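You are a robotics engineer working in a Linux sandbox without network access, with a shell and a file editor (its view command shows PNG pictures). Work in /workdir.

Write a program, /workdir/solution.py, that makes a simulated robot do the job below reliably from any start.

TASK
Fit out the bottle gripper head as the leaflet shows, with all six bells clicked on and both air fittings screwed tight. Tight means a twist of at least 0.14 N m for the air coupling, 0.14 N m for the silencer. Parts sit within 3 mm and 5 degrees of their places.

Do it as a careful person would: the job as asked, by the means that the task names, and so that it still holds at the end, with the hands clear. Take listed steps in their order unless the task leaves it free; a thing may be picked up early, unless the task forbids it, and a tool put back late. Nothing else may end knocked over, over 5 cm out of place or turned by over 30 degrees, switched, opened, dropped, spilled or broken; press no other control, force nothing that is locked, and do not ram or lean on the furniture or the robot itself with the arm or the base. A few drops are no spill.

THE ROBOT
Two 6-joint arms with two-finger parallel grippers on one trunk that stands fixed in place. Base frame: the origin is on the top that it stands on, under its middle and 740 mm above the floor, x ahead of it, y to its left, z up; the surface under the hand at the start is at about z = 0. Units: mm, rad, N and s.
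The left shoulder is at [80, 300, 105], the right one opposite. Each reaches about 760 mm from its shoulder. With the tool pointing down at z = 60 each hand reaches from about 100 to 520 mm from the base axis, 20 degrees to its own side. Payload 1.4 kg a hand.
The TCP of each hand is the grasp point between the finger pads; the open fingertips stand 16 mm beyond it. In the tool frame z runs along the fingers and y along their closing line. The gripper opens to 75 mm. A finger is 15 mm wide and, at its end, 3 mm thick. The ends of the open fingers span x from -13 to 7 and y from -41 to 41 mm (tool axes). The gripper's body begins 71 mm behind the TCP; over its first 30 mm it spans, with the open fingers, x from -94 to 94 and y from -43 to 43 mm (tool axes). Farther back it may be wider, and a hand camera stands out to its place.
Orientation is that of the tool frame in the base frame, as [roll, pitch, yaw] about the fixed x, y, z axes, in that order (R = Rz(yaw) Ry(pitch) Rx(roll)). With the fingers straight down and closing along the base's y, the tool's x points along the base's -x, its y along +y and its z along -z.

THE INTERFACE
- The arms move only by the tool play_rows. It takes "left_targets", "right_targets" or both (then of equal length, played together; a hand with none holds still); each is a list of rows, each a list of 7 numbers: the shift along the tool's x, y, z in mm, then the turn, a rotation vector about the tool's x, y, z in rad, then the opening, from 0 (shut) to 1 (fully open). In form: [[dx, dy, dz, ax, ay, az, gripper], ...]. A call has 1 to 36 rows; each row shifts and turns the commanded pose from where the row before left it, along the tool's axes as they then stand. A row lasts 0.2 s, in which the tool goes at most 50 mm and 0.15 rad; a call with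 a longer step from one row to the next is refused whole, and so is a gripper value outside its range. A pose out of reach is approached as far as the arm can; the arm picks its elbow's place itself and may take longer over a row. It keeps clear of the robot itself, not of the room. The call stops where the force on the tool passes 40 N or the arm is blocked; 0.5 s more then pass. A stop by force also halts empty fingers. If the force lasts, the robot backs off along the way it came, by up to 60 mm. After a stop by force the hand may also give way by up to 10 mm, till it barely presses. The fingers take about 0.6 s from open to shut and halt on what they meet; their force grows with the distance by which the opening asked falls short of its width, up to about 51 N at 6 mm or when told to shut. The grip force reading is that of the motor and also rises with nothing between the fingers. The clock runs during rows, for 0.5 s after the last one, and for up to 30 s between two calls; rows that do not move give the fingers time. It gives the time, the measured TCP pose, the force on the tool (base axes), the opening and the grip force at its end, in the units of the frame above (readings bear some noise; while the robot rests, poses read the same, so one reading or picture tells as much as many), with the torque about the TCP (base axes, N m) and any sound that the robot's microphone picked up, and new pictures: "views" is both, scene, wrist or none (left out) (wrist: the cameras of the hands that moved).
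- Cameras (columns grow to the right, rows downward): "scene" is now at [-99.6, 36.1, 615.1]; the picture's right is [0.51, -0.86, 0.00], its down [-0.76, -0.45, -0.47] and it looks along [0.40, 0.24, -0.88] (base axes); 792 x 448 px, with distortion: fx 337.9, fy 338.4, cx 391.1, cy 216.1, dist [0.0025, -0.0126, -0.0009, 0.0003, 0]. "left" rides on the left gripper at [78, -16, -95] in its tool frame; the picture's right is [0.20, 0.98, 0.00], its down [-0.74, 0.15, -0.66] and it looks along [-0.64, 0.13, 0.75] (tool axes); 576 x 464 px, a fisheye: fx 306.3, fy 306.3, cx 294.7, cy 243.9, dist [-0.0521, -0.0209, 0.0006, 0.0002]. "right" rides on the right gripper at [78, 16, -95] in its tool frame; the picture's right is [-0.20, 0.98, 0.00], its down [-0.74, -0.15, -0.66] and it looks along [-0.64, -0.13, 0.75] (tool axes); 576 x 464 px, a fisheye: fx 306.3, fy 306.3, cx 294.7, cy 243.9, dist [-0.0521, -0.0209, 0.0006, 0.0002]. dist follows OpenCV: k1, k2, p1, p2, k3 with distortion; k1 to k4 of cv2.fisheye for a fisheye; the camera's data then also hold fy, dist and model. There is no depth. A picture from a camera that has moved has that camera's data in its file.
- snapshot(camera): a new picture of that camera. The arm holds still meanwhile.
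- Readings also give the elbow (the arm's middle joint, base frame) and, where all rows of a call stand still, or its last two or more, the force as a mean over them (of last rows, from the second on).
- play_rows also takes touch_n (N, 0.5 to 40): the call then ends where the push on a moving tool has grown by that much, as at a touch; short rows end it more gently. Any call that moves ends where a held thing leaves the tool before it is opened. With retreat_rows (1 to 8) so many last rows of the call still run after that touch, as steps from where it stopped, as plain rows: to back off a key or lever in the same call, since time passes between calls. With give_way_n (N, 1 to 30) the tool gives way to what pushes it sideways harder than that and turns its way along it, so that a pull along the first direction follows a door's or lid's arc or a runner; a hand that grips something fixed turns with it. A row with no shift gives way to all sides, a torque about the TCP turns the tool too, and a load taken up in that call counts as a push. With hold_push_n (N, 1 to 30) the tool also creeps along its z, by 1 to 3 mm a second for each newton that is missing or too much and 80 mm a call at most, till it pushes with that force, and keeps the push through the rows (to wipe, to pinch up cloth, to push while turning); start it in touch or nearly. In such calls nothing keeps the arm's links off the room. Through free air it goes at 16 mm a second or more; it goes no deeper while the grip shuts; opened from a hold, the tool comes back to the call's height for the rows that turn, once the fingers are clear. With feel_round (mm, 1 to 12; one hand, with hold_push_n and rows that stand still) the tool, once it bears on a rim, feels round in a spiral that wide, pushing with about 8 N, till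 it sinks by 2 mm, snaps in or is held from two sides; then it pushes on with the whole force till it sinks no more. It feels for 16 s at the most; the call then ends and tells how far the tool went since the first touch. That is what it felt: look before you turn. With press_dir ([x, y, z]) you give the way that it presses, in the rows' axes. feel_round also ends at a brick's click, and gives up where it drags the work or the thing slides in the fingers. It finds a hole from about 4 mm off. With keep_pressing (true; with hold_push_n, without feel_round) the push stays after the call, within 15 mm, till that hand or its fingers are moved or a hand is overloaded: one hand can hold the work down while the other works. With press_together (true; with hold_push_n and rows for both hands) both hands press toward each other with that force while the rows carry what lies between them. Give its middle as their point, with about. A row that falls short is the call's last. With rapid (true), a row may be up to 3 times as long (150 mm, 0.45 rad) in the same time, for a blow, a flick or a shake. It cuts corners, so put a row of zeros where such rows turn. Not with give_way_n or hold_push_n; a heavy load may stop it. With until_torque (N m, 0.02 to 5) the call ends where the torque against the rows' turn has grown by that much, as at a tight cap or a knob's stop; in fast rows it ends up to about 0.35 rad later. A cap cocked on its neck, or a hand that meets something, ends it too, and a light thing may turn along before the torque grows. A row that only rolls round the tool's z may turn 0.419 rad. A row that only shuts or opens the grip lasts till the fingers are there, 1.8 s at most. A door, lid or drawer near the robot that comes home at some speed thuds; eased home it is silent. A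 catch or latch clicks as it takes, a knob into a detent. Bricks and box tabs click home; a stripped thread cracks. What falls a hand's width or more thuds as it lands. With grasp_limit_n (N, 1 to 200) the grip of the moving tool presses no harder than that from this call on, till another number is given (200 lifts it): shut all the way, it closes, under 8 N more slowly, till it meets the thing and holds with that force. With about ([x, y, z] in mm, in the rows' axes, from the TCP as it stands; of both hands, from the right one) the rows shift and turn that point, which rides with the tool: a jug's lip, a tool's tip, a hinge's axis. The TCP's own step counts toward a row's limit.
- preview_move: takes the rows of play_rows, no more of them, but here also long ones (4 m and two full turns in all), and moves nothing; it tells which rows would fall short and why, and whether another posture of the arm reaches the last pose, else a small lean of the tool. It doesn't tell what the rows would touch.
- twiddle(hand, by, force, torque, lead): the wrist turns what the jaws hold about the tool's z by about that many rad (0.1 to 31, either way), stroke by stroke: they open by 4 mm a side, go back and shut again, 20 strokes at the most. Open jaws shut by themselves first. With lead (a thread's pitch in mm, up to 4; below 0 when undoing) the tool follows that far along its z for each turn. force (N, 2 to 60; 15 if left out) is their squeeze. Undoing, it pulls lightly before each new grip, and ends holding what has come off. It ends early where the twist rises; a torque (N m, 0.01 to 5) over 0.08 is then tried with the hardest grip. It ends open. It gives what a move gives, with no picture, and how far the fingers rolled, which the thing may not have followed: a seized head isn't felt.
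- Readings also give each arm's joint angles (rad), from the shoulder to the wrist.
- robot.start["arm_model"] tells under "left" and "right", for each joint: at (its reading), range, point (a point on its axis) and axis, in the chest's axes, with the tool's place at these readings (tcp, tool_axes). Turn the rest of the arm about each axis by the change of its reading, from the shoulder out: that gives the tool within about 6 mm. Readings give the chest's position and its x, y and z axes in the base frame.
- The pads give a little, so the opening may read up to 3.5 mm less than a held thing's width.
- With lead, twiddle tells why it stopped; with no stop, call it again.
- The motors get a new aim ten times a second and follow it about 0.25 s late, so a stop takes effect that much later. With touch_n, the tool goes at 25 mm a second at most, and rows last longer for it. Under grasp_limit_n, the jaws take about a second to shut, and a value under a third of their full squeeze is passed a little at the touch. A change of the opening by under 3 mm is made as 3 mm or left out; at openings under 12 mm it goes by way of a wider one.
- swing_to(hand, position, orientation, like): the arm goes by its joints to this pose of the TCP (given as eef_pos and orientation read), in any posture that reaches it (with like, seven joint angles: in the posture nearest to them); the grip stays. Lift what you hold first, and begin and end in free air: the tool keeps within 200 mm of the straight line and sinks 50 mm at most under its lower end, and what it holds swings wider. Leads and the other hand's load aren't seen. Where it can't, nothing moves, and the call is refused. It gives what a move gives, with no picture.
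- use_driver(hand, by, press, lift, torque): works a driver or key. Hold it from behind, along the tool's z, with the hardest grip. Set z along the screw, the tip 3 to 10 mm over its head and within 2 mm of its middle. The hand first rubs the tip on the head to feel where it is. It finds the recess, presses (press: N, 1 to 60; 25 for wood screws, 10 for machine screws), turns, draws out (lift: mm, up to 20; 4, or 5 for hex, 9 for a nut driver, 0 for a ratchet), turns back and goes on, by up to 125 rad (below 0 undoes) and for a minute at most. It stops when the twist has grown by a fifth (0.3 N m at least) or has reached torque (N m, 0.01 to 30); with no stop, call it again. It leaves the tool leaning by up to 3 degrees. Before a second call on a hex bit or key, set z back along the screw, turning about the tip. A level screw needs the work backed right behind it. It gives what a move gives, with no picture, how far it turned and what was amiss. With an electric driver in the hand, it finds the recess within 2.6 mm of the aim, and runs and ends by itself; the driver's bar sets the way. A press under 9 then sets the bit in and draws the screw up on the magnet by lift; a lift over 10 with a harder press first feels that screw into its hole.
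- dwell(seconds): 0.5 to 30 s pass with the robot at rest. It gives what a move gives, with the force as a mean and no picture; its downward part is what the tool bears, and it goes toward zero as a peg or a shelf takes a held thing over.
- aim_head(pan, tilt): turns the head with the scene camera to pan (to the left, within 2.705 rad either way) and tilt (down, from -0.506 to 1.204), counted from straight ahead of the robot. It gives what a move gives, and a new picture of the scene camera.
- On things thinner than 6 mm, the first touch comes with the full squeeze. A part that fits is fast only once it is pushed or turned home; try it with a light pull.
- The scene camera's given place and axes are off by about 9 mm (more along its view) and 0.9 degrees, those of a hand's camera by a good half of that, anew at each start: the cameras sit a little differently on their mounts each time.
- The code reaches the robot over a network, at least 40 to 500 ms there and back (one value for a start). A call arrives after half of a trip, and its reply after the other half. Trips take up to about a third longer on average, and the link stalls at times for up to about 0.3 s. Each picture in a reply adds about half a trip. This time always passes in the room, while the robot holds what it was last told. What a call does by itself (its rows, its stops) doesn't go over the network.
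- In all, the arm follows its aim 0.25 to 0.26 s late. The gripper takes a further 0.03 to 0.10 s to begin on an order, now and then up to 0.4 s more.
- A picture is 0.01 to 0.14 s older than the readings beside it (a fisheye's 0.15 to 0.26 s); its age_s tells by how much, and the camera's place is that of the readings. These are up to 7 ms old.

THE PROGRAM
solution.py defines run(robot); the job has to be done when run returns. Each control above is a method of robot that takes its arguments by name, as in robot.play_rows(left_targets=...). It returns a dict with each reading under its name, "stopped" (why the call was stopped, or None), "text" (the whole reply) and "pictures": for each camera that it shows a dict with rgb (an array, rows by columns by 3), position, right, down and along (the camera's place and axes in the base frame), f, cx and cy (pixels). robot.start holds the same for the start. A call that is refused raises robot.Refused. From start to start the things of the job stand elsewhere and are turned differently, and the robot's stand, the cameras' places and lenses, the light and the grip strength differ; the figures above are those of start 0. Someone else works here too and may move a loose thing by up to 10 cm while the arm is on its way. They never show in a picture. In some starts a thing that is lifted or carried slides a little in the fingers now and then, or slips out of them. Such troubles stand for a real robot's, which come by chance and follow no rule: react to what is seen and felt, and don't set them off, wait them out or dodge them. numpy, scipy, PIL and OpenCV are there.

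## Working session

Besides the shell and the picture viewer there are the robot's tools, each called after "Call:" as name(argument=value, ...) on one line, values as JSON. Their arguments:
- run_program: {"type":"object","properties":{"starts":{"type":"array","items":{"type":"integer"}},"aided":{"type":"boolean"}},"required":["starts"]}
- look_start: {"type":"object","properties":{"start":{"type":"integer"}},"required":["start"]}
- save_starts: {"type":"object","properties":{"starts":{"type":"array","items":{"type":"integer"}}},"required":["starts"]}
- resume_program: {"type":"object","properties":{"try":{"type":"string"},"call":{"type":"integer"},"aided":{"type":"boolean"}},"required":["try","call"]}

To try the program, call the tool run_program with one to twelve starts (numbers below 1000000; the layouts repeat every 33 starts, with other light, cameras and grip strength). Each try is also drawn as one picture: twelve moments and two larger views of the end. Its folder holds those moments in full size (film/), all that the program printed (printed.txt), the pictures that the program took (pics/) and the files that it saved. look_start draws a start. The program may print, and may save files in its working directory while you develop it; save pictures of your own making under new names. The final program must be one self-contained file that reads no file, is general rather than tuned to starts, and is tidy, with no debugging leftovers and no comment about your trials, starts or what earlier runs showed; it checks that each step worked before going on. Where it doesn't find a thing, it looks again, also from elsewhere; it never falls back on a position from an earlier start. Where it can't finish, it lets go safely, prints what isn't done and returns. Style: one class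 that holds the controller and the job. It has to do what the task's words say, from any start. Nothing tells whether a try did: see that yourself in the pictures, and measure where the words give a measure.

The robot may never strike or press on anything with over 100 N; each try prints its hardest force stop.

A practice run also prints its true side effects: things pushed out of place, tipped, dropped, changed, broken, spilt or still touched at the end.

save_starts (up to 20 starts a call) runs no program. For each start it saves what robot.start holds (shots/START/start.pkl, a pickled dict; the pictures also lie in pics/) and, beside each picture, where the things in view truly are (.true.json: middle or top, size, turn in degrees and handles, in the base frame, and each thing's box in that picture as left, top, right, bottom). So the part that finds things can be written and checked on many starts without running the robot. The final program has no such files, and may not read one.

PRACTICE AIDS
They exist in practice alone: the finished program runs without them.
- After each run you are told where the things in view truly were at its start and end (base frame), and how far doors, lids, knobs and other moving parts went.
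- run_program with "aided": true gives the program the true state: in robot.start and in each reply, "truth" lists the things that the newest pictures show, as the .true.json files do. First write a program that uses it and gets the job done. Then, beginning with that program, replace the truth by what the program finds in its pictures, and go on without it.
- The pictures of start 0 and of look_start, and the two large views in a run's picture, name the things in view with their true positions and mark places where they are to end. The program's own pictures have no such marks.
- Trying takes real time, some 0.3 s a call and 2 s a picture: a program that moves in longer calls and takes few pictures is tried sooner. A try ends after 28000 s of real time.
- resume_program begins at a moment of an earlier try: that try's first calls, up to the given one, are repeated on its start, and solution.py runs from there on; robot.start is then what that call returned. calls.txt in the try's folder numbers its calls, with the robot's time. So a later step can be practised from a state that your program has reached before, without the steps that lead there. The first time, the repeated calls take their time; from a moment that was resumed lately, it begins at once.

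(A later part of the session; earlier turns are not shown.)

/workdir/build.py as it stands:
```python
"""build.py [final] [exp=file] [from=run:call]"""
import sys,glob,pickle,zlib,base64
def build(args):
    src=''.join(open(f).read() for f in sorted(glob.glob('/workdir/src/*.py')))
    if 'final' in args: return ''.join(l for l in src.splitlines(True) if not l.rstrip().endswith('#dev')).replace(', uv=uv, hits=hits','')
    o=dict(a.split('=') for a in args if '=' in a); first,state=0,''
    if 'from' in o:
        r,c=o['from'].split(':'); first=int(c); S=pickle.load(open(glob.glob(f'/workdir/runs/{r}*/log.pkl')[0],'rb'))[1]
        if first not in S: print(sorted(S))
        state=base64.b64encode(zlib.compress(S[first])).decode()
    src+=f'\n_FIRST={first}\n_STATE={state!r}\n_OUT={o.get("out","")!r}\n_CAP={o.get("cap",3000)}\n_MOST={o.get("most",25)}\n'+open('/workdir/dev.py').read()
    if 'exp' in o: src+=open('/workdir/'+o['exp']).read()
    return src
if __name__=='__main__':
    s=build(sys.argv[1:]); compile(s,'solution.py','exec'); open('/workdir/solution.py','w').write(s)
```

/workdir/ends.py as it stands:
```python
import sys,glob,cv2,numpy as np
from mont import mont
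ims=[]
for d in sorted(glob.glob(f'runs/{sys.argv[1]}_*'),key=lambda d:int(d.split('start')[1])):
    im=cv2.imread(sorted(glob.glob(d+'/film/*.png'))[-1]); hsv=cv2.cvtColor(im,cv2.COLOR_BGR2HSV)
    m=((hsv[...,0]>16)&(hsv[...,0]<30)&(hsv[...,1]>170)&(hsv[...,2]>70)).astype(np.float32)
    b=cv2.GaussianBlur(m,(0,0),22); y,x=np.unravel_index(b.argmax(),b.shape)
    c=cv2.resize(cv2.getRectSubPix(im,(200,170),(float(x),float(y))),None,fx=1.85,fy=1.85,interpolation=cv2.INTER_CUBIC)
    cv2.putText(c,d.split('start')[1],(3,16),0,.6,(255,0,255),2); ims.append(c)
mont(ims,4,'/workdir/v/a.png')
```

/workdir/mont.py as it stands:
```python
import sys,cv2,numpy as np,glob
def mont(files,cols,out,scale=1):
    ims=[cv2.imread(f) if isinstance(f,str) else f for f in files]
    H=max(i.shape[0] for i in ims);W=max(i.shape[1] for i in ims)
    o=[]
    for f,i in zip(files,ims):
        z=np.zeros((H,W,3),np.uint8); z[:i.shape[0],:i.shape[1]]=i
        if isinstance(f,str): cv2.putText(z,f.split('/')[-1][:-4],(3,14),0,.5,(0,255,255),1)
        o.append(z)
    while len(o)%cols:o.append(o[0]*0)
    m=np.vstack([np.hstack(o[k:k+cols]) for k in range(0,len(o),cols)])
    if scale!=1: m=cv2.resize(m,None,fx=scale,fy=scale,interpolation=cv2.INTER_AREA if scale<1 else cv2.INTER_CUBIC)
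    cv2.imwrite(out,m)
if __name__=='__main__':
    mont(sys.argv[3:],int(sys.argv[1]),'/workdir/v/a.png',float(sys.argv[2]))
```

Call:
run_program(starts=[137,147,148,149,150,151,152,153,154,155,156,157])

```text
start 137: the program ran to its end; ended at 997 s after 600 calls; force stops 0; side effects: none; picture: runs/034_start137/film.png
truly, at the start (base frame, mm): centring pin middle [217.0, -167.0, 18.0], turned -124.0 degrees; rubber sleeve middle [171.0, 92.0, 17.0], turned -107.0 degrees; centring pin middle [457.0, -11.0, 18.0], turned 122.0 degrees; rubber sleeve middle [330.0, -441.0, 17.0], turned 121.0 degrees; centring pin middle [342.0, -328.0, 18.0], turned -24.0 degrees; rubber sleeve middle [654.0, -252.0, 17.0], turned -176.0 degrees; centring pin middle [354.0, -222.0, 18.0], turned -21.0 degrees; rubber sleeve middle [248.0, -249.0, 17.0], turned 153.0 degrees; centring pin middle [445.0, -307.0, 18.0], turned -124.0 degrees; rubber sleeve middle [478.0, -163.0, 17.0], turned -95.0 degrees; centring pin middle [364.0, -128.0, 18.0], turned -150.0 degrees; rubber sleeve middle [468.0, -389.0, 17.0], turned 96.0 degrees; guide bell middle [463.0, 381.0, 25.0], turned -48.0 degrees; guide bell middle [95.0, 112.0, 25.0], turned 81.0 degrees; guide bell middle [274.0, 424.0, 25.0], turned -103.0 degrees; guide bell middle [424.0, 118.0, 25.0], turned 129.0 degrees
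truly, at the end (base frame, mm): centring pin middle [346.0, -33.0, 52.0], turned -94.0 degrees; rubber sleeve middle [264.0, 50.0, 56.0], turned -143.0 degrees; centring pin middle [264.0, 133.0, 52.0], turned 151.0 degrees; rubber sleeve middle [346.0, 50.0, 56.0], turned -160.0 degrees; centring pin middle [264.0, 50.0, 52.0], turned 37.0 degrees; rubber sleeve middle [264.0, -32.0, 56.0], turned -138.0 degrees; centring pin middle [346.0, 51.0, 52.0], turned 10.0 degrees; rubber sleeve middle [347.0, -33.0, 56.0], turned -167.0 degrees; rubber sleeve middle [346.0, 133.0, 56.0], turned -63.0 degrees; centring pin middle [264.0, -32.0, 52.0], turned -14.0 degrees; rubber sleeve middle [264.0, 133.0, 56.0], turned 156.0 degrees; guide bell middle [264.0, -33.0, 71.0], turned -108.0 degrees; guide bell middle [346.0, 50.0, 71.0], turned 22.0 degrees; guide bell middle [346.0, -33.0, 71.0], turned -179.0 degrees; guide bell middle [346.0, 133.0, 71.0], turned 173.0 degrees; guide bell middle [264.0, 50.0, 71.0], turned -91.0 degrees
[600] 0 mishaps; The head is fitted out.

start 147: the program ran to its end; ended at 1197 s after 625 calls; force stops 0; side effects: none; picture: runs/034_start147/film.png
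truly, at the start (base frame, mm): centring pin middle [167.0, 8.0, 18.0], turned -175.0 degrees; rubber sleeve middle [265.0, -81.0, 17.0], turned 65.0 degrees; centring pin middle [152.0, -70.0, 18.0], turned -14.0 degrees; rubber sleeve middle [280.0, -207.0, 17.0], turned -14.0 degrees; centring pin middle [355.0, -257.0, 18.0], turned -119.0 degrees; rubber sleeve middle [385.0, -357.0, 17.0], turned 78.0 degrees; centring pin middle [436.0, -160.0, 18.0], turned 73.0 degrees; rubber sleeve middle [458.0, 116.0, 17.0], turned 169.0 degrees; centring pin middle [366.0, -129.0, 18.0], turned 16.0 degrees; rubber sleeve middle [455.0, 52.0, 17.0], turned -67.0 degrees; centring pin middle [468.0, -250.0, 18.0], turned 146.0 degrees; rubber sleeve middle [512.0, -145.0, 17.0], turned -133.0 degrees; guide bell middle [555.0, 550.0, 25.0], turned 90.0 degrees; guide bell middle [178.0, 136.0, 25.0], turned -153.0 degrees; guide bell middle [133.0, 580.0, 25.0], turned -79.0 degrees; guide bell middle [336.0, 452.0, 25.0], turned -142.0 degrees
truly, at the end (base frame, mm): rubber sleeve middle [346.0, 68.0, 56.0], turned 104.0 degrees; rubber sleeve middle [264.0, 233.0, 56.0], turned 4.0 degrees; rubber sleeve middle [264.0, 67.0, 56.0], turned 126.0 degrees; centring pin middle [264.0, 150.0, 52.0], turned 127.0 degrees; rubber sleeve middle [347.0, 150.0, 56.0], turned 138.0 degrees; centring pin middle [264.0, 68.0, 52.0], turned 46.0 degrees; rubber sleeve middle [346.0, 232.0, 56.0], turned -52.0 degrees; centring pin middle [264.0, 232.0, 52.0], turned -110.0 degrees; rubber sleeve middle [264.0, 150.0, 56.0], turned -76.0 degrees; guide bell middle [264.0, 233.0, 71.0], turned 60.0 degrees; guide bell middle [346.0, 232.0, 71.0], turned -138.0 degrees; guide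 bell middle [346.0, 67.0, 71.0], turned 177.0 degrees; guide bell middle [346.0, 150.0, 71.0], turned -173.0 degrees; guide bell middle [264.0, 150.0, 71.0], turned 25.0 degrees; guide bell middle [264.0, 68.0, 71.0], turned -87.0 degrees; air coupling middle [305.0, 296.0, 62.0], turned -150.0 degrees
[625] 0 mishaps; The head is fitted out.

start 148: the program ran to its end; ended at 949 s after 577 calls; force stops 0; side effects: none; picture: runs/034_start148/film.png
truly, at the start (base frame, mm): centring pin middle [396.0, -385.0, 18.0], turned 11.0 degrees; rubber sleeve middle [432.0, 30.0, 17.0], turned -61.0 degrees; centring pin middle [255.0, -176.0, 18.0], turned -36.0 degrees; rubber sleeve middle [376.0, -186.0, 17.0], turned 151.0 degrees; centring pin middle [87.0, -47.0, 18.0], turned -56.0 degrees; rubber sleeve middle [230.0, -409.0, 17.0], turned 70.0 degrees; centring pin middle [175.0, -103.0, 18.0], turned -103.0 degrees; rubber sleeve middle [443.0, 126.0, 17.0], turned 14.0 degrees; centring pin middle [352.0, -319.0, 18.0], turned 65.0 degrees; rubber sleeve middle [491.0, -38.0, 17.0], turned 116.0 degrees; centring pin middle [461.0, -274.0, 18.0], turned -109.0 degrees; rubber sleeve middle [181.0, -211.0, 17.0], turned 59.0 degrees; guide bell middle [192.0, 45.0, 25.0], turned -96.0 degrees; guide bell middle [454.0, 396.0, 25.0], turned -80.0 degrees; guide bell middle [423.0, 545.0, 25.0], turned 84.0 degrees; guide bell middle [112.0, 45.0, 25.0], turned -97.0 degrees
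truly, at the end (base frame, mm): centring pin middle [346.0, 51.0, 52.0], turned 71.0 degrees; rubber sleeve middle [346.0, -33.0, 56.0], turned -70.0 degrees; centring pin middle [346.0, -32.0, 52.0], turned -19.0 degrees; rubber sleeve middle [347.0, 50.0, 56.0], turned -179.0 degrees; centring pin middle [264.0, -33.0, 52.0], turned 141.0 degrees; rubber sleeve middle [263.0, 50.0, 56.0], turned -179.0 degrees; centring pin middle [264.0, 50.0, 52.0], turned -103.0 degrees; rubber sleeve middle [264.0, -33.0, 56.0], turned 0.0 degrees; centring pin middle [264.0, 133.0, 52.0], turned 124.0 degrees; rubber sleeve middle [264.0, 132.0, 56.0], turned 145.0 degrees; centring pin middle [346.0, 133.0, 52.0], turned -43.0 degrees; rubber sleeve middle [346.0, 133.0, 56.0], turned 22.0 degrees; guide bell middle [346.0, 50.0, 71.0], turned -52.0 degrees; guide bell middle [346.0, 132.0, 71.0], turned -110.0 degrees; guide bell middle [264.0, 132.0, 71.0], turned 9.0 degrees; guide bell middle [346.0, -33.0, 71.0], turned -37.0 degrees
[577] 0 mishaps; The head is fitted out.

start 149: the program ran to its end; ended at 1074 s after 630 calls; force stops 0; side effects: none; picture: runs/034_start149/film.png
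truly, at the start (base frame, mm): centring pin middle [374.0, -94.0, 18.0], turned 123.0 degrees; rubber sleeve middle [165.0, 98.0, 17.0], turned 22.0 degrees; centring pin middle [468.0, 153.0, 18.0], turned 174.0 degrees; rubber sleeve middle [610.0, -205.0, 17.0], turned -129.0 degrees; centring pin middle [37.0, -87.0, 18.0], turned 96.0 degrees; rubber sleeve middle [301.0, -140.0, 17.0], turned -36.0 degrees; centring pin middle [291.0, -64.0, 18.0], turned -105.0 degrees; rubber sleeve middle [94.0, 22.0, 17.0], turned -15.0 degrees; centring pin middle [530.0, -142.0, 18.0], turned -50.0 degrees; rubber sleeve middle [433.0, -14.0, 17.0], turned 58.0 degrees; centring pin middle [170.0, -88.0, 18.0], turned -178.0 degrees; rubber sleeve middle [305.0, -224.0, 17.0], turned 28.0 degrees; guide bell middle [342.0, 570.0, 25.0], turned -139.0 degrees; guide bell middle [444.0, 572.0, 25.0], turned 173.0 degrees; guide bell middle [259.0, 370.0, 25.0], turned -157.0 degrees; guide bell middle [454.0, 354.0, 25.0], turned 6.0 degrees
truly, at the end (base frame, mm): centring pin middle [264.0, 151.0, 52.0], turned 154.0 degrees; rubber sleeve middle [346.0, 68.0, 56.0], turned 52.0 degrees; centring pin middle [264.0, 68.0, 52.0], turned 144.0 degrees; rubber sleeve middle [264.0, 233.0, 56.0], turned -47.0 degrees; rubber sleeve middle [264.0, 68.0, 56.0], turned -28.0 degrees; rubber sleeve middle [346.0, 232.0, 56.0], turned 55.0 degrees; rubber sleeve middle [346.0, 150.0, 56.0], turned 77.0 degrees; rubber sleeve middle [264.0, 150.0, 56.0], turned 84.0 degrees; guide bell middle [346.0, 150.0, 71.0], turned 161.0 degrees; guide bell middle [264.0, 150.0, 71.0], turned 113.0 degrees; guide bell middle [346.0, 233.0, 71.0], turned 158.0 degrees; guide bell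 middle [264.0, 68.0, 71.0], turned -39.0 degrees; guide bell middle [346.0, 67.0, 71.0], turned 21.0 degrees; guide bell middle [264.0, 232.0, 71.0], turned 22.0 degrees; air coupling middle [305.0, 296.0, 62.0], turned 171.0 degrees; silencer middle [305.0, 4.0, 63.0], turned 69.0 degrees
[630] 0 mishaps; The head is fitted out.

start 150: the program ran to its end; ended at 1118 s after 637 calls; force stops 0; side effects: none; picture: runs/034_start150/film.png
truly, at the start (base frame, mm): centring pin middle [299.0, -452.0, 18.0], turned 3.0 degrees; rubber sleeve middle [244.0, -667.0, 17.0], turned -163.0 degrees; centring pin middle [68.0, -470.0, 18.0], turned 139.0 degrees; rubber sleeve middle [521.0, -727.0, 17.0], turned 59.0 degrees; centring pin middle [259.0, -566.0, 18.0], turned 147.0 degrees; rubber sleeve middle [152.0, -414.0, 17.0], turned 160.0 degrees; centring pin middle [339.0, -625.0, 18.0], turned 132.0 degrees; rubber sleeve middle [415.0, -211.0, 17.0], turned 140.0 degrees; centring pin middle [483.0, -490.0, 18.0], turned 1.0 degrees; rubber sleeve middle [414.0, -438.0, 17.0], turned -104.0 degrees; centring pin middle [478.0, -605.0, 18.0], turned -26.0 degrees; rubber sleeve middle [251.0, -775.0, 17.0], turned -56.0 degrees; guide bell middle [481.0, 201.0, 25.0], turned 158.0 degrees; guide bell middle [597.0, 17.0, 25.0], turned 68.0 degrees; guide bell middle [127.0, -121.0, 25.0], turned -26.0 degrees; guide bell middle [478.0, -116.0, 25.0], turned 98.0 degrees
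truly, at the end (base frame, mm): rubber sleeve middle [347.0, -250.0, 56.0], turned -91.0 degrees; centring pin middle [264.0, -168.0, 52.0], turned -72.0 degrees; rubber sleeve middle [264.0, -250.0, 56.0], turned 101.0 degrees; rubber sleeve middle [264.0, -168.0, 56.0], turned -175.0 degrees; rubber sleeve middle [345.0, -167.0, 56.0], turned 149.0 degrees; rubber sleeve middle [346.0, -332.0, 56.0], turned -114.0 degrees; rubber sleeve middle [264.0, -333.0, 56.0], turned -15.0 degrees; guide bell middle [264.0, -168.0, 71.0], turned 112.0 degrees; guide bell middle [264.0, -250.0, 71.0], turned 53.0 degrees; guide bell middle [346.0, -333.0, 71.0], turned -71.0 degrees; guide bell middle [346.0, -250.0, 71.0], turned 84.0 degrees; guide bell middle [264.0, -332.0, 71.0], turned 26.0 degrees; guide bell middle [346.0, -168.0, 71.0], turned -117.0 degrees; air coupling middle [305.0, -104.0, 62.0], turned -151.0 degrees; silencer middle [305.0, -396.0, 63.0], turned 73.0 degrees
[637] 0 mishaps; The head is fitted out.

start 151: the program ran to its end; ended at 1155 s after 665 calls; force stops 0; side effects: none; picture: runs/034_start151/film.png
truly, at the start (base frame, mm): centring pin middle [361.0, -44.0, 18.0], turned 129.0 degrees; rubber sleeve middle [454.0, -102.0, 17.0], turned -180.0 degrees; centring pin middle [548.0, -150.0, 18.0], turned -24.0 degrees; rubber sleeve middle [399.0, 82.0, 17.0], turned 121.0 degrees; centring pin middle [209.0, -109.0, 18.0], turned 16.0 degrees; rubber sleeve middle [246.0, -207.0, 17.0], turned -126.0 degrees; centring pin middle [435.0, -226.0, 18.0], turned -163.0 degrees; rubber sleeve middle [131.0, 195.0, 17.0], turned 105.0 degrees; centring pin middle [429.0, 188.0, 18.0], turned -154.0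 degrees; rubber sleeve middle [156.0, 264.0, 17.0], turned 51.0 degrees; centring pin middle [310.0, 73.0, 18.0], turned -18.0 degrees; rubber sleeve middle [641.0, -5.0, 17.0], turned 176.0 degrees; guide bell middle [51.0, 523.0, 25.0], turned 90.0 degrees; guide bell middle [142.0, 422.0, 25.0], turned 19.0 degrees; guide bell middle [300.0, 701.0, 25.0], turned 62.0 degrees; guide bell middle [418.0, 277.0, 25.0], turned 53.0 degrees
truly, at the end (base frame, mm): rubber sleeve middle [264.0, 168.0, 56.0], turned -150.0 degrees; centring pin middle [263.0, 168.0, 52.0], turned 34.0 degrees; rubber sleeve middle [346.0, 167.0, 56.0], turned 140.0 degrees; rubber sleeve middle [347.0, 332.0, 56.0], turned -29.0 degrees; centring pin middle [264.0, 250.0, 52.0], turned -86.0 degrees; rubber sleeve middle [346.0, 250.0, 56.0], turned 103.0 degrees; rubber sleeve middle [264.0, 332.0, 56.0], turned -19.0 degrees; rubber sleeve middle [264.0, 250.0, 56.0], turned -164.0 degrees; guide bell middle [346.0, 168.0, 71.0], turned -30.0 degrees; guide bell middle [264.0, 333.0, 71.0], turned -80.0 degrees; guide bell middle [264.0, 167.0, 71.0], turned -29.0 degrees; guide bell middle [346.0, 333.0, 71.0], turned 53.0 degrees; guide bell middle [264.0, 250.0, 71.0], turned 141.0 degrees; guide bell middle [346.0, 250.0, 71.0], turned -102.0 degrees; air coupling middle [305.0, 396.0, 62.0], turned 25.0 degrees; silencer middle [305.0, 104.0, 63.0], turned -101.0 degrees
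[665] 2 mishaps; The head is fitted out.

start 152: the program ran to its end; ended at 949 s after 583 calls; force stops 0; side effects: none; picture: runs/034_start152/film.png
truly, at the start (base frame, mm): centring pin middle [250.0, -668.0, 18.0], turned -26.0 degrees; rubber sleeve middle [604.0, -470.0, 17.0], turned 135.0 degrees; centring pin middle [166.0, -260.0, 18.0], turned 159.0 degrees; rubber sleeve middle [565.0, -619.0, 17.0], turned 44.0 degrees; centring pin middle [93.0, -519.0, 18.0], turned 7.0 degrees; centring pin middle [495.0, -279.0, 18.0], turned -154.0 degrees; rubber sleeve middle [388.0, -476.0, 17.0], turned 26.0 degrees; centring pin middle [271.0, -483.0, 18.0], turned 4.0 degrees; rubber sleeve middle [446.0, -578.0, 17.0], turned 169.0 degrees; centring pin middle [432.0, -366.0, 18.0], turned 167.0 degrees; rubber sleeve middle [343.0, -552.0, 17.0], turned 62.0 degrees; guide bell middle [301.0, 19.0, 25.0], turned -24.0 degrees; guide bell middle [421.0, -270.0, 25.0], turned 77.0 degrees; guide bell middle [365.0, 129.0, 25.0], turned 176.0 degrees; guide bell middle [147.0, -106.0, 25.0], turned -144.0 degrees; guide bell middle [443.0, -14.0, 25.0], turned -3.0 degrees
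truly, at the end (base frame, mm): rubber sleeve middle [264.0, -168.0, 56.0], turned 179.0 degrees; rubber sleeve middle [264.0, -333.0, 56.0], turned 37.0 degrees; centring pin middle [264.0, -249.0, 52.0], turned 97.0 degrees; rubber sleeve middle [264.0, -250.0, 56.0], turned -137.0 degrees; rubber sleeve middle [346.0, -167.0, 56.0], turned 79.0 degrees; rubber sleeve middle [346.0, -332.0, 56.0], turned -122.0 degrees; centring pin middle [264.0, -167.0, 52.0], turned -162.0 degrees; rubber sleeve middle [347.0, -249.0, 56.0], turned 120.0 degrees; guide bell middle [346.0, -250.0, 71.0], turned -69.0 degrees; guide bell middle [346.0, -168.0, 71.0], turned 107.0 degrees; guide bell middle [264.0, -333.0, 71.0], turned 86.0 degrees; guide bell middle [346.0, -332.0, 71.0], turned 157.0 degrees; guide bell middle [264.0, -250.0, 71.0], turned -47.0 degrees; guide bell middle [264.0, -168.0, 71.0], turned 109.0 degrees; air coupling middle [305.0, -104.0, 62.0], turned 32.0 degrees; silencer middle [305.0, -396.0, 63.0], turned -93.0 degrees
[583] 0 mishaps; The head is fitted out.

start 153: the program ran to its end; ended at 1142 s after 647 calls; force stops 0; side effects: none; picture: runs/034_start153/film.png
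truly, at the start (base frame, mm): centring pin middle [527.0, -97.0, 18.0], turned 135.0 degrees; rubber sleeve middle [339.0, -495.0, 17.0], turned 140.0 degrees; centring pin middle [648.0, -239.0, 18.0], turned -15.0 degrees; rubber sleeve middle [737.0, -424.0, 17.0], turned -26.0 degrees; centring pin middle [691.0, -352.0, 18.0], turned 8.0 degrees; rubber sleeve middle [610.0, -326.0, 17.0], turned 8.0 degrees; centring pin middle [408.0, -76.0, 18.0], turned 87.0 degrees; rubber sleeve middle [385.0, -388.0, 17.0], turned -58.0 degrees; centring pin middle [489.0, -304.0, 18.0], turned -162.0 degrees; rubber sleeve middle [542.0, -205.0, 17.0], turned -114.0 degrees; centring pin middle [585.0, -544.0, 18.0], turned -166.0 degrees; rubber sleeve middle [518.0, -480.0, 17.0], turned -111.0 degrees; guide bell middle [124.0, 148.0, 25.0], turned -124.0 degrees; guide bell middle [369.0, 5.0, 25.0], turned 106.0 degrees; guide bell middle [-118.0, 86.0, 25.0], turned 78.0 degrees; guide bell middle [-39.0, 200.0, 25.0], turned 1.0 degrees
truly, at the end (base frame, mm): rubber sleeve middle [350.0, -144.0, 56.0], turned -173.0 degrees; centring pin middle [292.0, -85.0, 52.0], turned -92.0 degrees; rubber sleeve middle [292.0, -86.0, 56.0], turned -53.0 degrees; guide bell middle [234.0, -144.0, 71.0], turned -169.0 degrees; guide bell middle [351.0, -144.0, 71.0], turned 91.0 degrees; guide bell middle [293.0, -202.0, 71.0], turned 152.0 degrees; guide bell middle [351.0, -261.0, 71.0], turned -44.0 degrees; guide bell middle [293.0, -86.0, 71.0], turned 62.0 degrees; guide bell middle [409.0, -202.0, 71.0], turned 165.0 degrees; air coupling middle [218.0, -70.0, 62.0], turned -64.0 degrees; silencer middle [425.0, -276.0, 63.0], turned -166.0 degrees
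[647] 0 mishaps; The head is fitted out.

start 154: the program ran to its end; ended at 1431 s after 697 calls; force stops 0; side effects: none; picture: runs/034_start154/film.png
truly, at the start (base frame, mm): centring pin middle [401.0, -406.0, 18.0], turned -5.0 degrees; rubber sleeve middle [544.0, -261.0, 17.0], turned -1.0 degrees; centring pin middle [760.0, -168.0, 18.0], turned 9.0 degrees; rubber sleeve middle [334.0, -313.0, 17.0], turned 127.0 degrees; centring pin middle [649.0, -272.0, 18.0], turned 113.0 degrees; rubber sleeve middle [707.0, -437.0, 17.0], turned 148.0 degrees; centring pin middle [552.0, -121.0, 18.0], turned 78.0 degrees; rubber sleeve middle [505.0, -469.0, 17.0], turned 38.0 degrees; centring pin middle [696.0, -63.0, 18.0], turned 127.0 degrees; rubber sleeve middle [767.0, -269.0, 17.0], turned 12.0 degrees; centring pin middle [478.0, -212.0, 18.0], turned 30.0 degrees; rubber sleeve middle [725.0, -335.0, 17.0], turned -1.0 degrees; guide bell middle [277.0, -215.0, 25.0], turned 171.0 degrees; guide bell middle [259.0, 301.0, 25.0], turned -60.0 degrees; guide bell middle [-117.0, 18.0, 25.0], turned -53.0 degrees; guide bell middle [463.0, -36.0, 25.0], turned -78.0 degrees
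truly, at the end (base frame, mm): rubber sleeve middle [351.0, -73.0, 56.0], turned 34.0 degrees; rubber sleeve middle [410.0, -132.0, 56.0], turned 139.0 degrees; rubber sleeve middle [293.0, -132.0, 56.0], turned -173.0 degrees; centring pin middle [292.0, -15.0, 52.0], turned 93.0 degrees; rubber sleeve middle [293.0, -15.0, 56.0], turned 96.0 degrees; centring pin middle [234.0, -73.0, 52.0], turned 157.0 degrees; rubber sleeve middle [233.0, -73.0, 56.0], turned 40.0 degrees; rubber sleeve middle [351.0, -190.0, 56.0], turned 2.0 degrees; guide bell middle [409.0, -132.0, 71.0], turned 156.0 degrees; guide bell middle [293.0, -132.0, 71.0], turned -75.0 degrees; guide bell middle [234.0, -73.0, 71.0], turned -8.0 degrees; guide bell middle [351.0, -73.0, 71.0], turned -78.0 degrees; guide bell middle [293.0, -15.0, 71.0], turned -46.0 degrees; guide bell middle [351.0, -190.0, 71.0], turned 38.0 degrees; air coupling middle [218.0, 1.0, 62.0], turned -107.0 degrees; silencer middle [425.0, -206.0, 63.0], turned -57.0 degrees
[697] 0 mishaps; The head is fitted out.

start 155: the program ran to its end; ended at 1343 s after 705 calls; force stops 0; side effects: none; picture: runs/034_start155/film.png
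truly, at the start (base frame, mm): centring pin middle [445.0, 56.0, 18.0], turned 169.0 degrees; rubber sleeve middle [422.0, -195.0, 17.0], turned -81.0 degrees; centring pin middle [203.0, -378.0, 18.0], turned -71.0 degrees; rubber sleeve middle [256.0, -193.0, 17.0], turned 86.0 degrees; centring pin middle [526.0, -360.0, 18.0], turned 154.0 degrees; rubber sleeve middle [273.0, -444.0, 17.0], turned -68.0 degrees; centring pin middle [430.0, -400.0, 18.0], turned -44.0 degrees; rubber sleeve middle [152.0, -164.0, 17.0], turned 73.0 degrees; centring pin middle [355.0, -369.0, 18.0], turned 100.0 degrees; rubber sleeve middle [326.0, -146.0, 17.0], turned -2.0 degrees; centring pin middle [489.0, -94.0, 18.0], turned 18.0 degrees; rubber sleeve middle [520.0, -241.0, 17.0], turned -41.0 degrees; guide bell middle [167.0, 0.0, 25.0], turned 102.0 degrees; guide bell middle [203.0, 452.0, 25.0], turned 47.0 degrees; guide bell middle [294.0, 519.0, 25.0], turned -72.0 degrees; guide bell middle [168.0, 124.0, 25.0], turned 104.0 degrees
truly, at the end (base frame, mm): centring pin middle [346.0, -32.0, 52.0], turned -178.0 degrees; rubber sleeve middle [264.0, 133.0, 56.0], turned -54.0 degrees; centring pin middle [264.0, -33.0, 52.0], turned 126.0 degrees; rubber sleeve middle [264.0, -32.0, 56.0], turned 113.0 degrees; centring pin middle [263.0, 50.0, 52.0], turned -146.0 degrees; rubber sleeve middle [346.0, -32.0, 56.0], turned 7.0 degrees; rubber sleeve middle [265.0, 50.0, 56.0], turned 149.0 degrees; centring pin middle [264.0, 133.0, 52.0], turned 175.0 degrees; rubber sleeve middle [347.0, 51.0, 56.0], turned 5.0 degrees; centring pin middle [347.0, 133.0, 52.0], turned 48.0 degrees; rubber sleeve middle [347.0, 132.0, 56.0], turned 6.0 degrees; guide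 bell middle [264.0, 133.0, 71.0], turned 87.0 degrees; guide bell middle [264.0, -33.0, 71.0], turned -58.0 degrees; guide bell middle [346.0, 132.0, 71.0], turned -132.0 degrees; guide bell middle [346.0, 50.0, 71.0], turned 75.0 degrees; guide bell middle [346.0, -33.0, 71.0], turned -47.0 degrees
[705] 3 mishaps; The head is fitted out.

start 156: the program ran to its end; ended at 1206 s after 619 calls; force stops 0; side effects: none; picture: runs/034_start156/film.png
truly, at the start (base frame, mm): centring pin middle [490.0, -132.0, 18.0], turned 91.0 degrees; rubber sleeve middle [204.0, -343.0, 17.0], turned 118.0 degrees; rubber sleeve middle [250.0, -563.0, 17.0], turned -129.0 degrees; centring pin middle [625.0, -540.0, 18.0], turned -55.0 degrees; rubber sleeve middle [189.0, -431.0, 17.0], turned 8.0 degrees; centring pin middle [374.0, -337.0, 18.0], turned 53.0 degrees; rubber sleeve middle [351.0, -403.0, 17.0], turned -70.0 degrees; centring pin middle [84.0, -571.0, 18.0], turned 179.0 degrees; rubber sleeve middle [264.0, -420.0, 17.0], turned 112.0 degrees; centring pin middle [375.0, -511.0, 18.0], turned -13.0 degrees; rubber sleeve middle [463.0, -454.0, 17.0], turned 70.0 degrees; guide bell middle [368.0, 132.0, 25.0], turned -68.0 degrees; guide bell middle [157.0, -107.0, 25.0], turned -72.0 degrees; guide bell middle [180.0, 278.0, 25.0], turned 111.0 degrees; guide bell middle [459.0, 134.0, 25.0], turned 151.0 degrees; guide bell middle [202.0, 70.0, 25.0], turned 97.0 degrees
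truly, at the end (base frame, mm): rubber sleeve middle [264.0, -232.0, 56.0], turned -174.0 degrees; centring pin middle [264.0, -150.0, 52.0], turned -106.0 degrees; rubber sleeve middle [263.0, -68.0, 56.0], turned -61.0 degrees; rubber sleeve middle [263.0, -150.0, 56.0], turned 105.0 degrees; centring pin middle [263.0, -67.0, 52.0], turned 174.0 degrees; rubber sleeve middle [347.0, -150.0, 56.0], turned -34.0 degrees; rubber sleeve middle [347.0, -67.0, 56.0], turned 168.0 degrees; rubber sleeve middle [347.0, -233.0, 56.0], turned 113.0 degrees; guide bell middle [346.0, -232.0, 71.0], turned -113.0 degrees; guide bell middle [346.0, -150.0, 71.0], turned -102.0 degrees; guide bell middle [264.0, -233.0, 71.0], turned -38.0 degrees; guide bell middle [264.0, -150.0, 71.0], turned 106.0 degrees; guide bell middle [346.0, -67.0, 71.0], turned 66.0 degrees; guide bell middle [264.0, -67.0, 71.0], turned 27.0 degrees; air coupling middle [305.0, -4.0, 62.0], turned -90.0 degrees; silencer middle [305.0, -296.0, 63.0], turned 162.0 degrees
[619] 0 mishaps; The head is fitted out.

start 157: the program ran to its end; ended at 1073 s after 621 calls; force stops 0; side effects: none; picture: runs/034_start157/film.png
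truly, at the start (base frame, mm): centring pin middle [262.0, -266.0, 18.0], turned -57.0 degrees; rubber sleeve middle [98.0, -156.0, 17.0], turned -38.0 degrees; centring pin middle [471.0, 276.0, 18.0], turned 80.0 degrees; rubber sleeve middle [108.0, -34.0, 17.0], turned 131.0 degrees; centring pin middle [527.0, -63.0, 18.0], turned 85.0 degrees; rubber sleeve middle [434.0, 41.0, 17.0], turned 11.0 degrees; centring pin middle [493.0, 148.0, 18.0], turned -99.0 degrees; rubber sleeve middle [276.0, 45.0, 17.0], turned -72.0 degrees; centring pin middle [290.0, -56.0, 18.0], turned 49.0 degrees; rubber sleeve middle [546.0, -215.0, 17.0], turned 125.0 degrees; centring pin middle [446.0, -97.0, 18.0], turned -128.0 degrees; rubber sleeve middle [73.0, 132.0, 17.0], turned -107.0 degrees; guide bell middle [356.0, 561.0, 25.0], turned -96.0 degrees; guide bell middle [114.0, 555.0, 25.0], turned -8.0 degrees; guide bell middle [318.0, 458.0, 25.0], turned -1.0 degrees; guide bell middle [308.0, 674.0, 25.0], turned -99.0 degrees
truly, at the end (base frame, mm): centring pin middle [264.0, 249.0, 52.0], turned 78.0 degrees; rubber sleeve middle [264.0, 333.0, 56.0], turned 15.0 degrees; rubber sleeve middle [346.0, 168.0, 56.0], turned -168.0 degrees; rubber sleeve middle [347.0, 250.0, 56.0], turned 37.0 degrees; rubber sleeve middle [346.0, 332.0, 56.0], turned -10.0 degrees; rubber sleeve middle [264.0, 167.0, 56.0], turned 172.0 degrees; centring pin middle [264.0, 168.0, 52.0], turned -97.0 degrees; rubber sleeve middle [264.0, 250.0, 56.0], turned -86.0 degrees; guide bell middle [346.0, 333.0, 71.0], turned -126.0 degrees; guide bell middle [346.0, 250.0, 71.0], turned -98.0 degrees; guide bell middle [264.0, 250.0, 71.0], turned -75.0 degrees; guide bell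 middle [264.0, 167.0, 71.0], turned -174.0 degrees; guide bell middle [264.0, 332.0, 71.0], turned 41.0 degrees; guide bell middle [346.0, 167.0, 71.0], turned -136.0 degrees; air coupling middle [305.0, 396.0, 62.0], turned -157.0 degrees; silencer middle [305.0, 104.0, 63.0], turned 73.0 degrees
[621] 0 mishaps; The head is fitted out.
```

```bash
cd /workdir && grep -E '!!|no plan|heard' runs/034_*/say.txt | head -40; python3 build.py final && cmp solution.py final_033.py && echo same; wc solution.py
```

```text
runs/034_start137/say.txt:[600] !! The head is fitted out.
runs/034_start147/say.txt:[625] !! The head is fitted out.
runs/034_start148/say.txt:[577] !! The head is fitted out.
runs/034_start149/say.txt:[630] !! The head is fitted out.
runs/034_start150/say.txt:[637] !! The head is fitted out.
runs/034_start151/say.txt:[122] !! Trying again: a carry was stopped: stopped in row 13 (right hand): the held thing left the tool; the commanded pose is now the measured one
runs/034_start151/say.txt:[394] !! Trying again: a carry was stopped: stopped in row 5 (left hand): the held thing left the tool; the commanded pose is now the measured one
runs/034_start151/say.txt:[665] !! The head is fitted out.
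runs/034_start152/say.txt:[583] !! The head is fitted out.
runs/034_start153/say.txt:[647] !! The head is fitted out.
runs/034_start154/say.txt:[697] !! The head is fitted out.
runs/034_start155/say.txt:[81] !! Trying again: a carry was stopped: stopped in row 12 (right hand): the held thing left the tool; the commanded pose is now the measured one
runs/034_start155/say.txt:[199] !! Trying again: a sleeve does not sit in its place
runs/034_start155/say.txt:[218] !! Trying again: the fingers missed a sleeve
runs/034_start155/say.txt:[705] !! The head is fitted out.
runs/034_start156/say.txt:[619] !! The head is fitted out.
runs/034_start157/say.txt:[621] !! The head is fitted out.
same
  2183  14432 113485 solution.py
```

```bash
cd /workdir && rm -f v/a.png && python3 ends.py 034 && ls -la v/a.png
```

```text
-rw-r--r-- 1 agent agent 1451135 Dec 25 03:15 v/a.png
```

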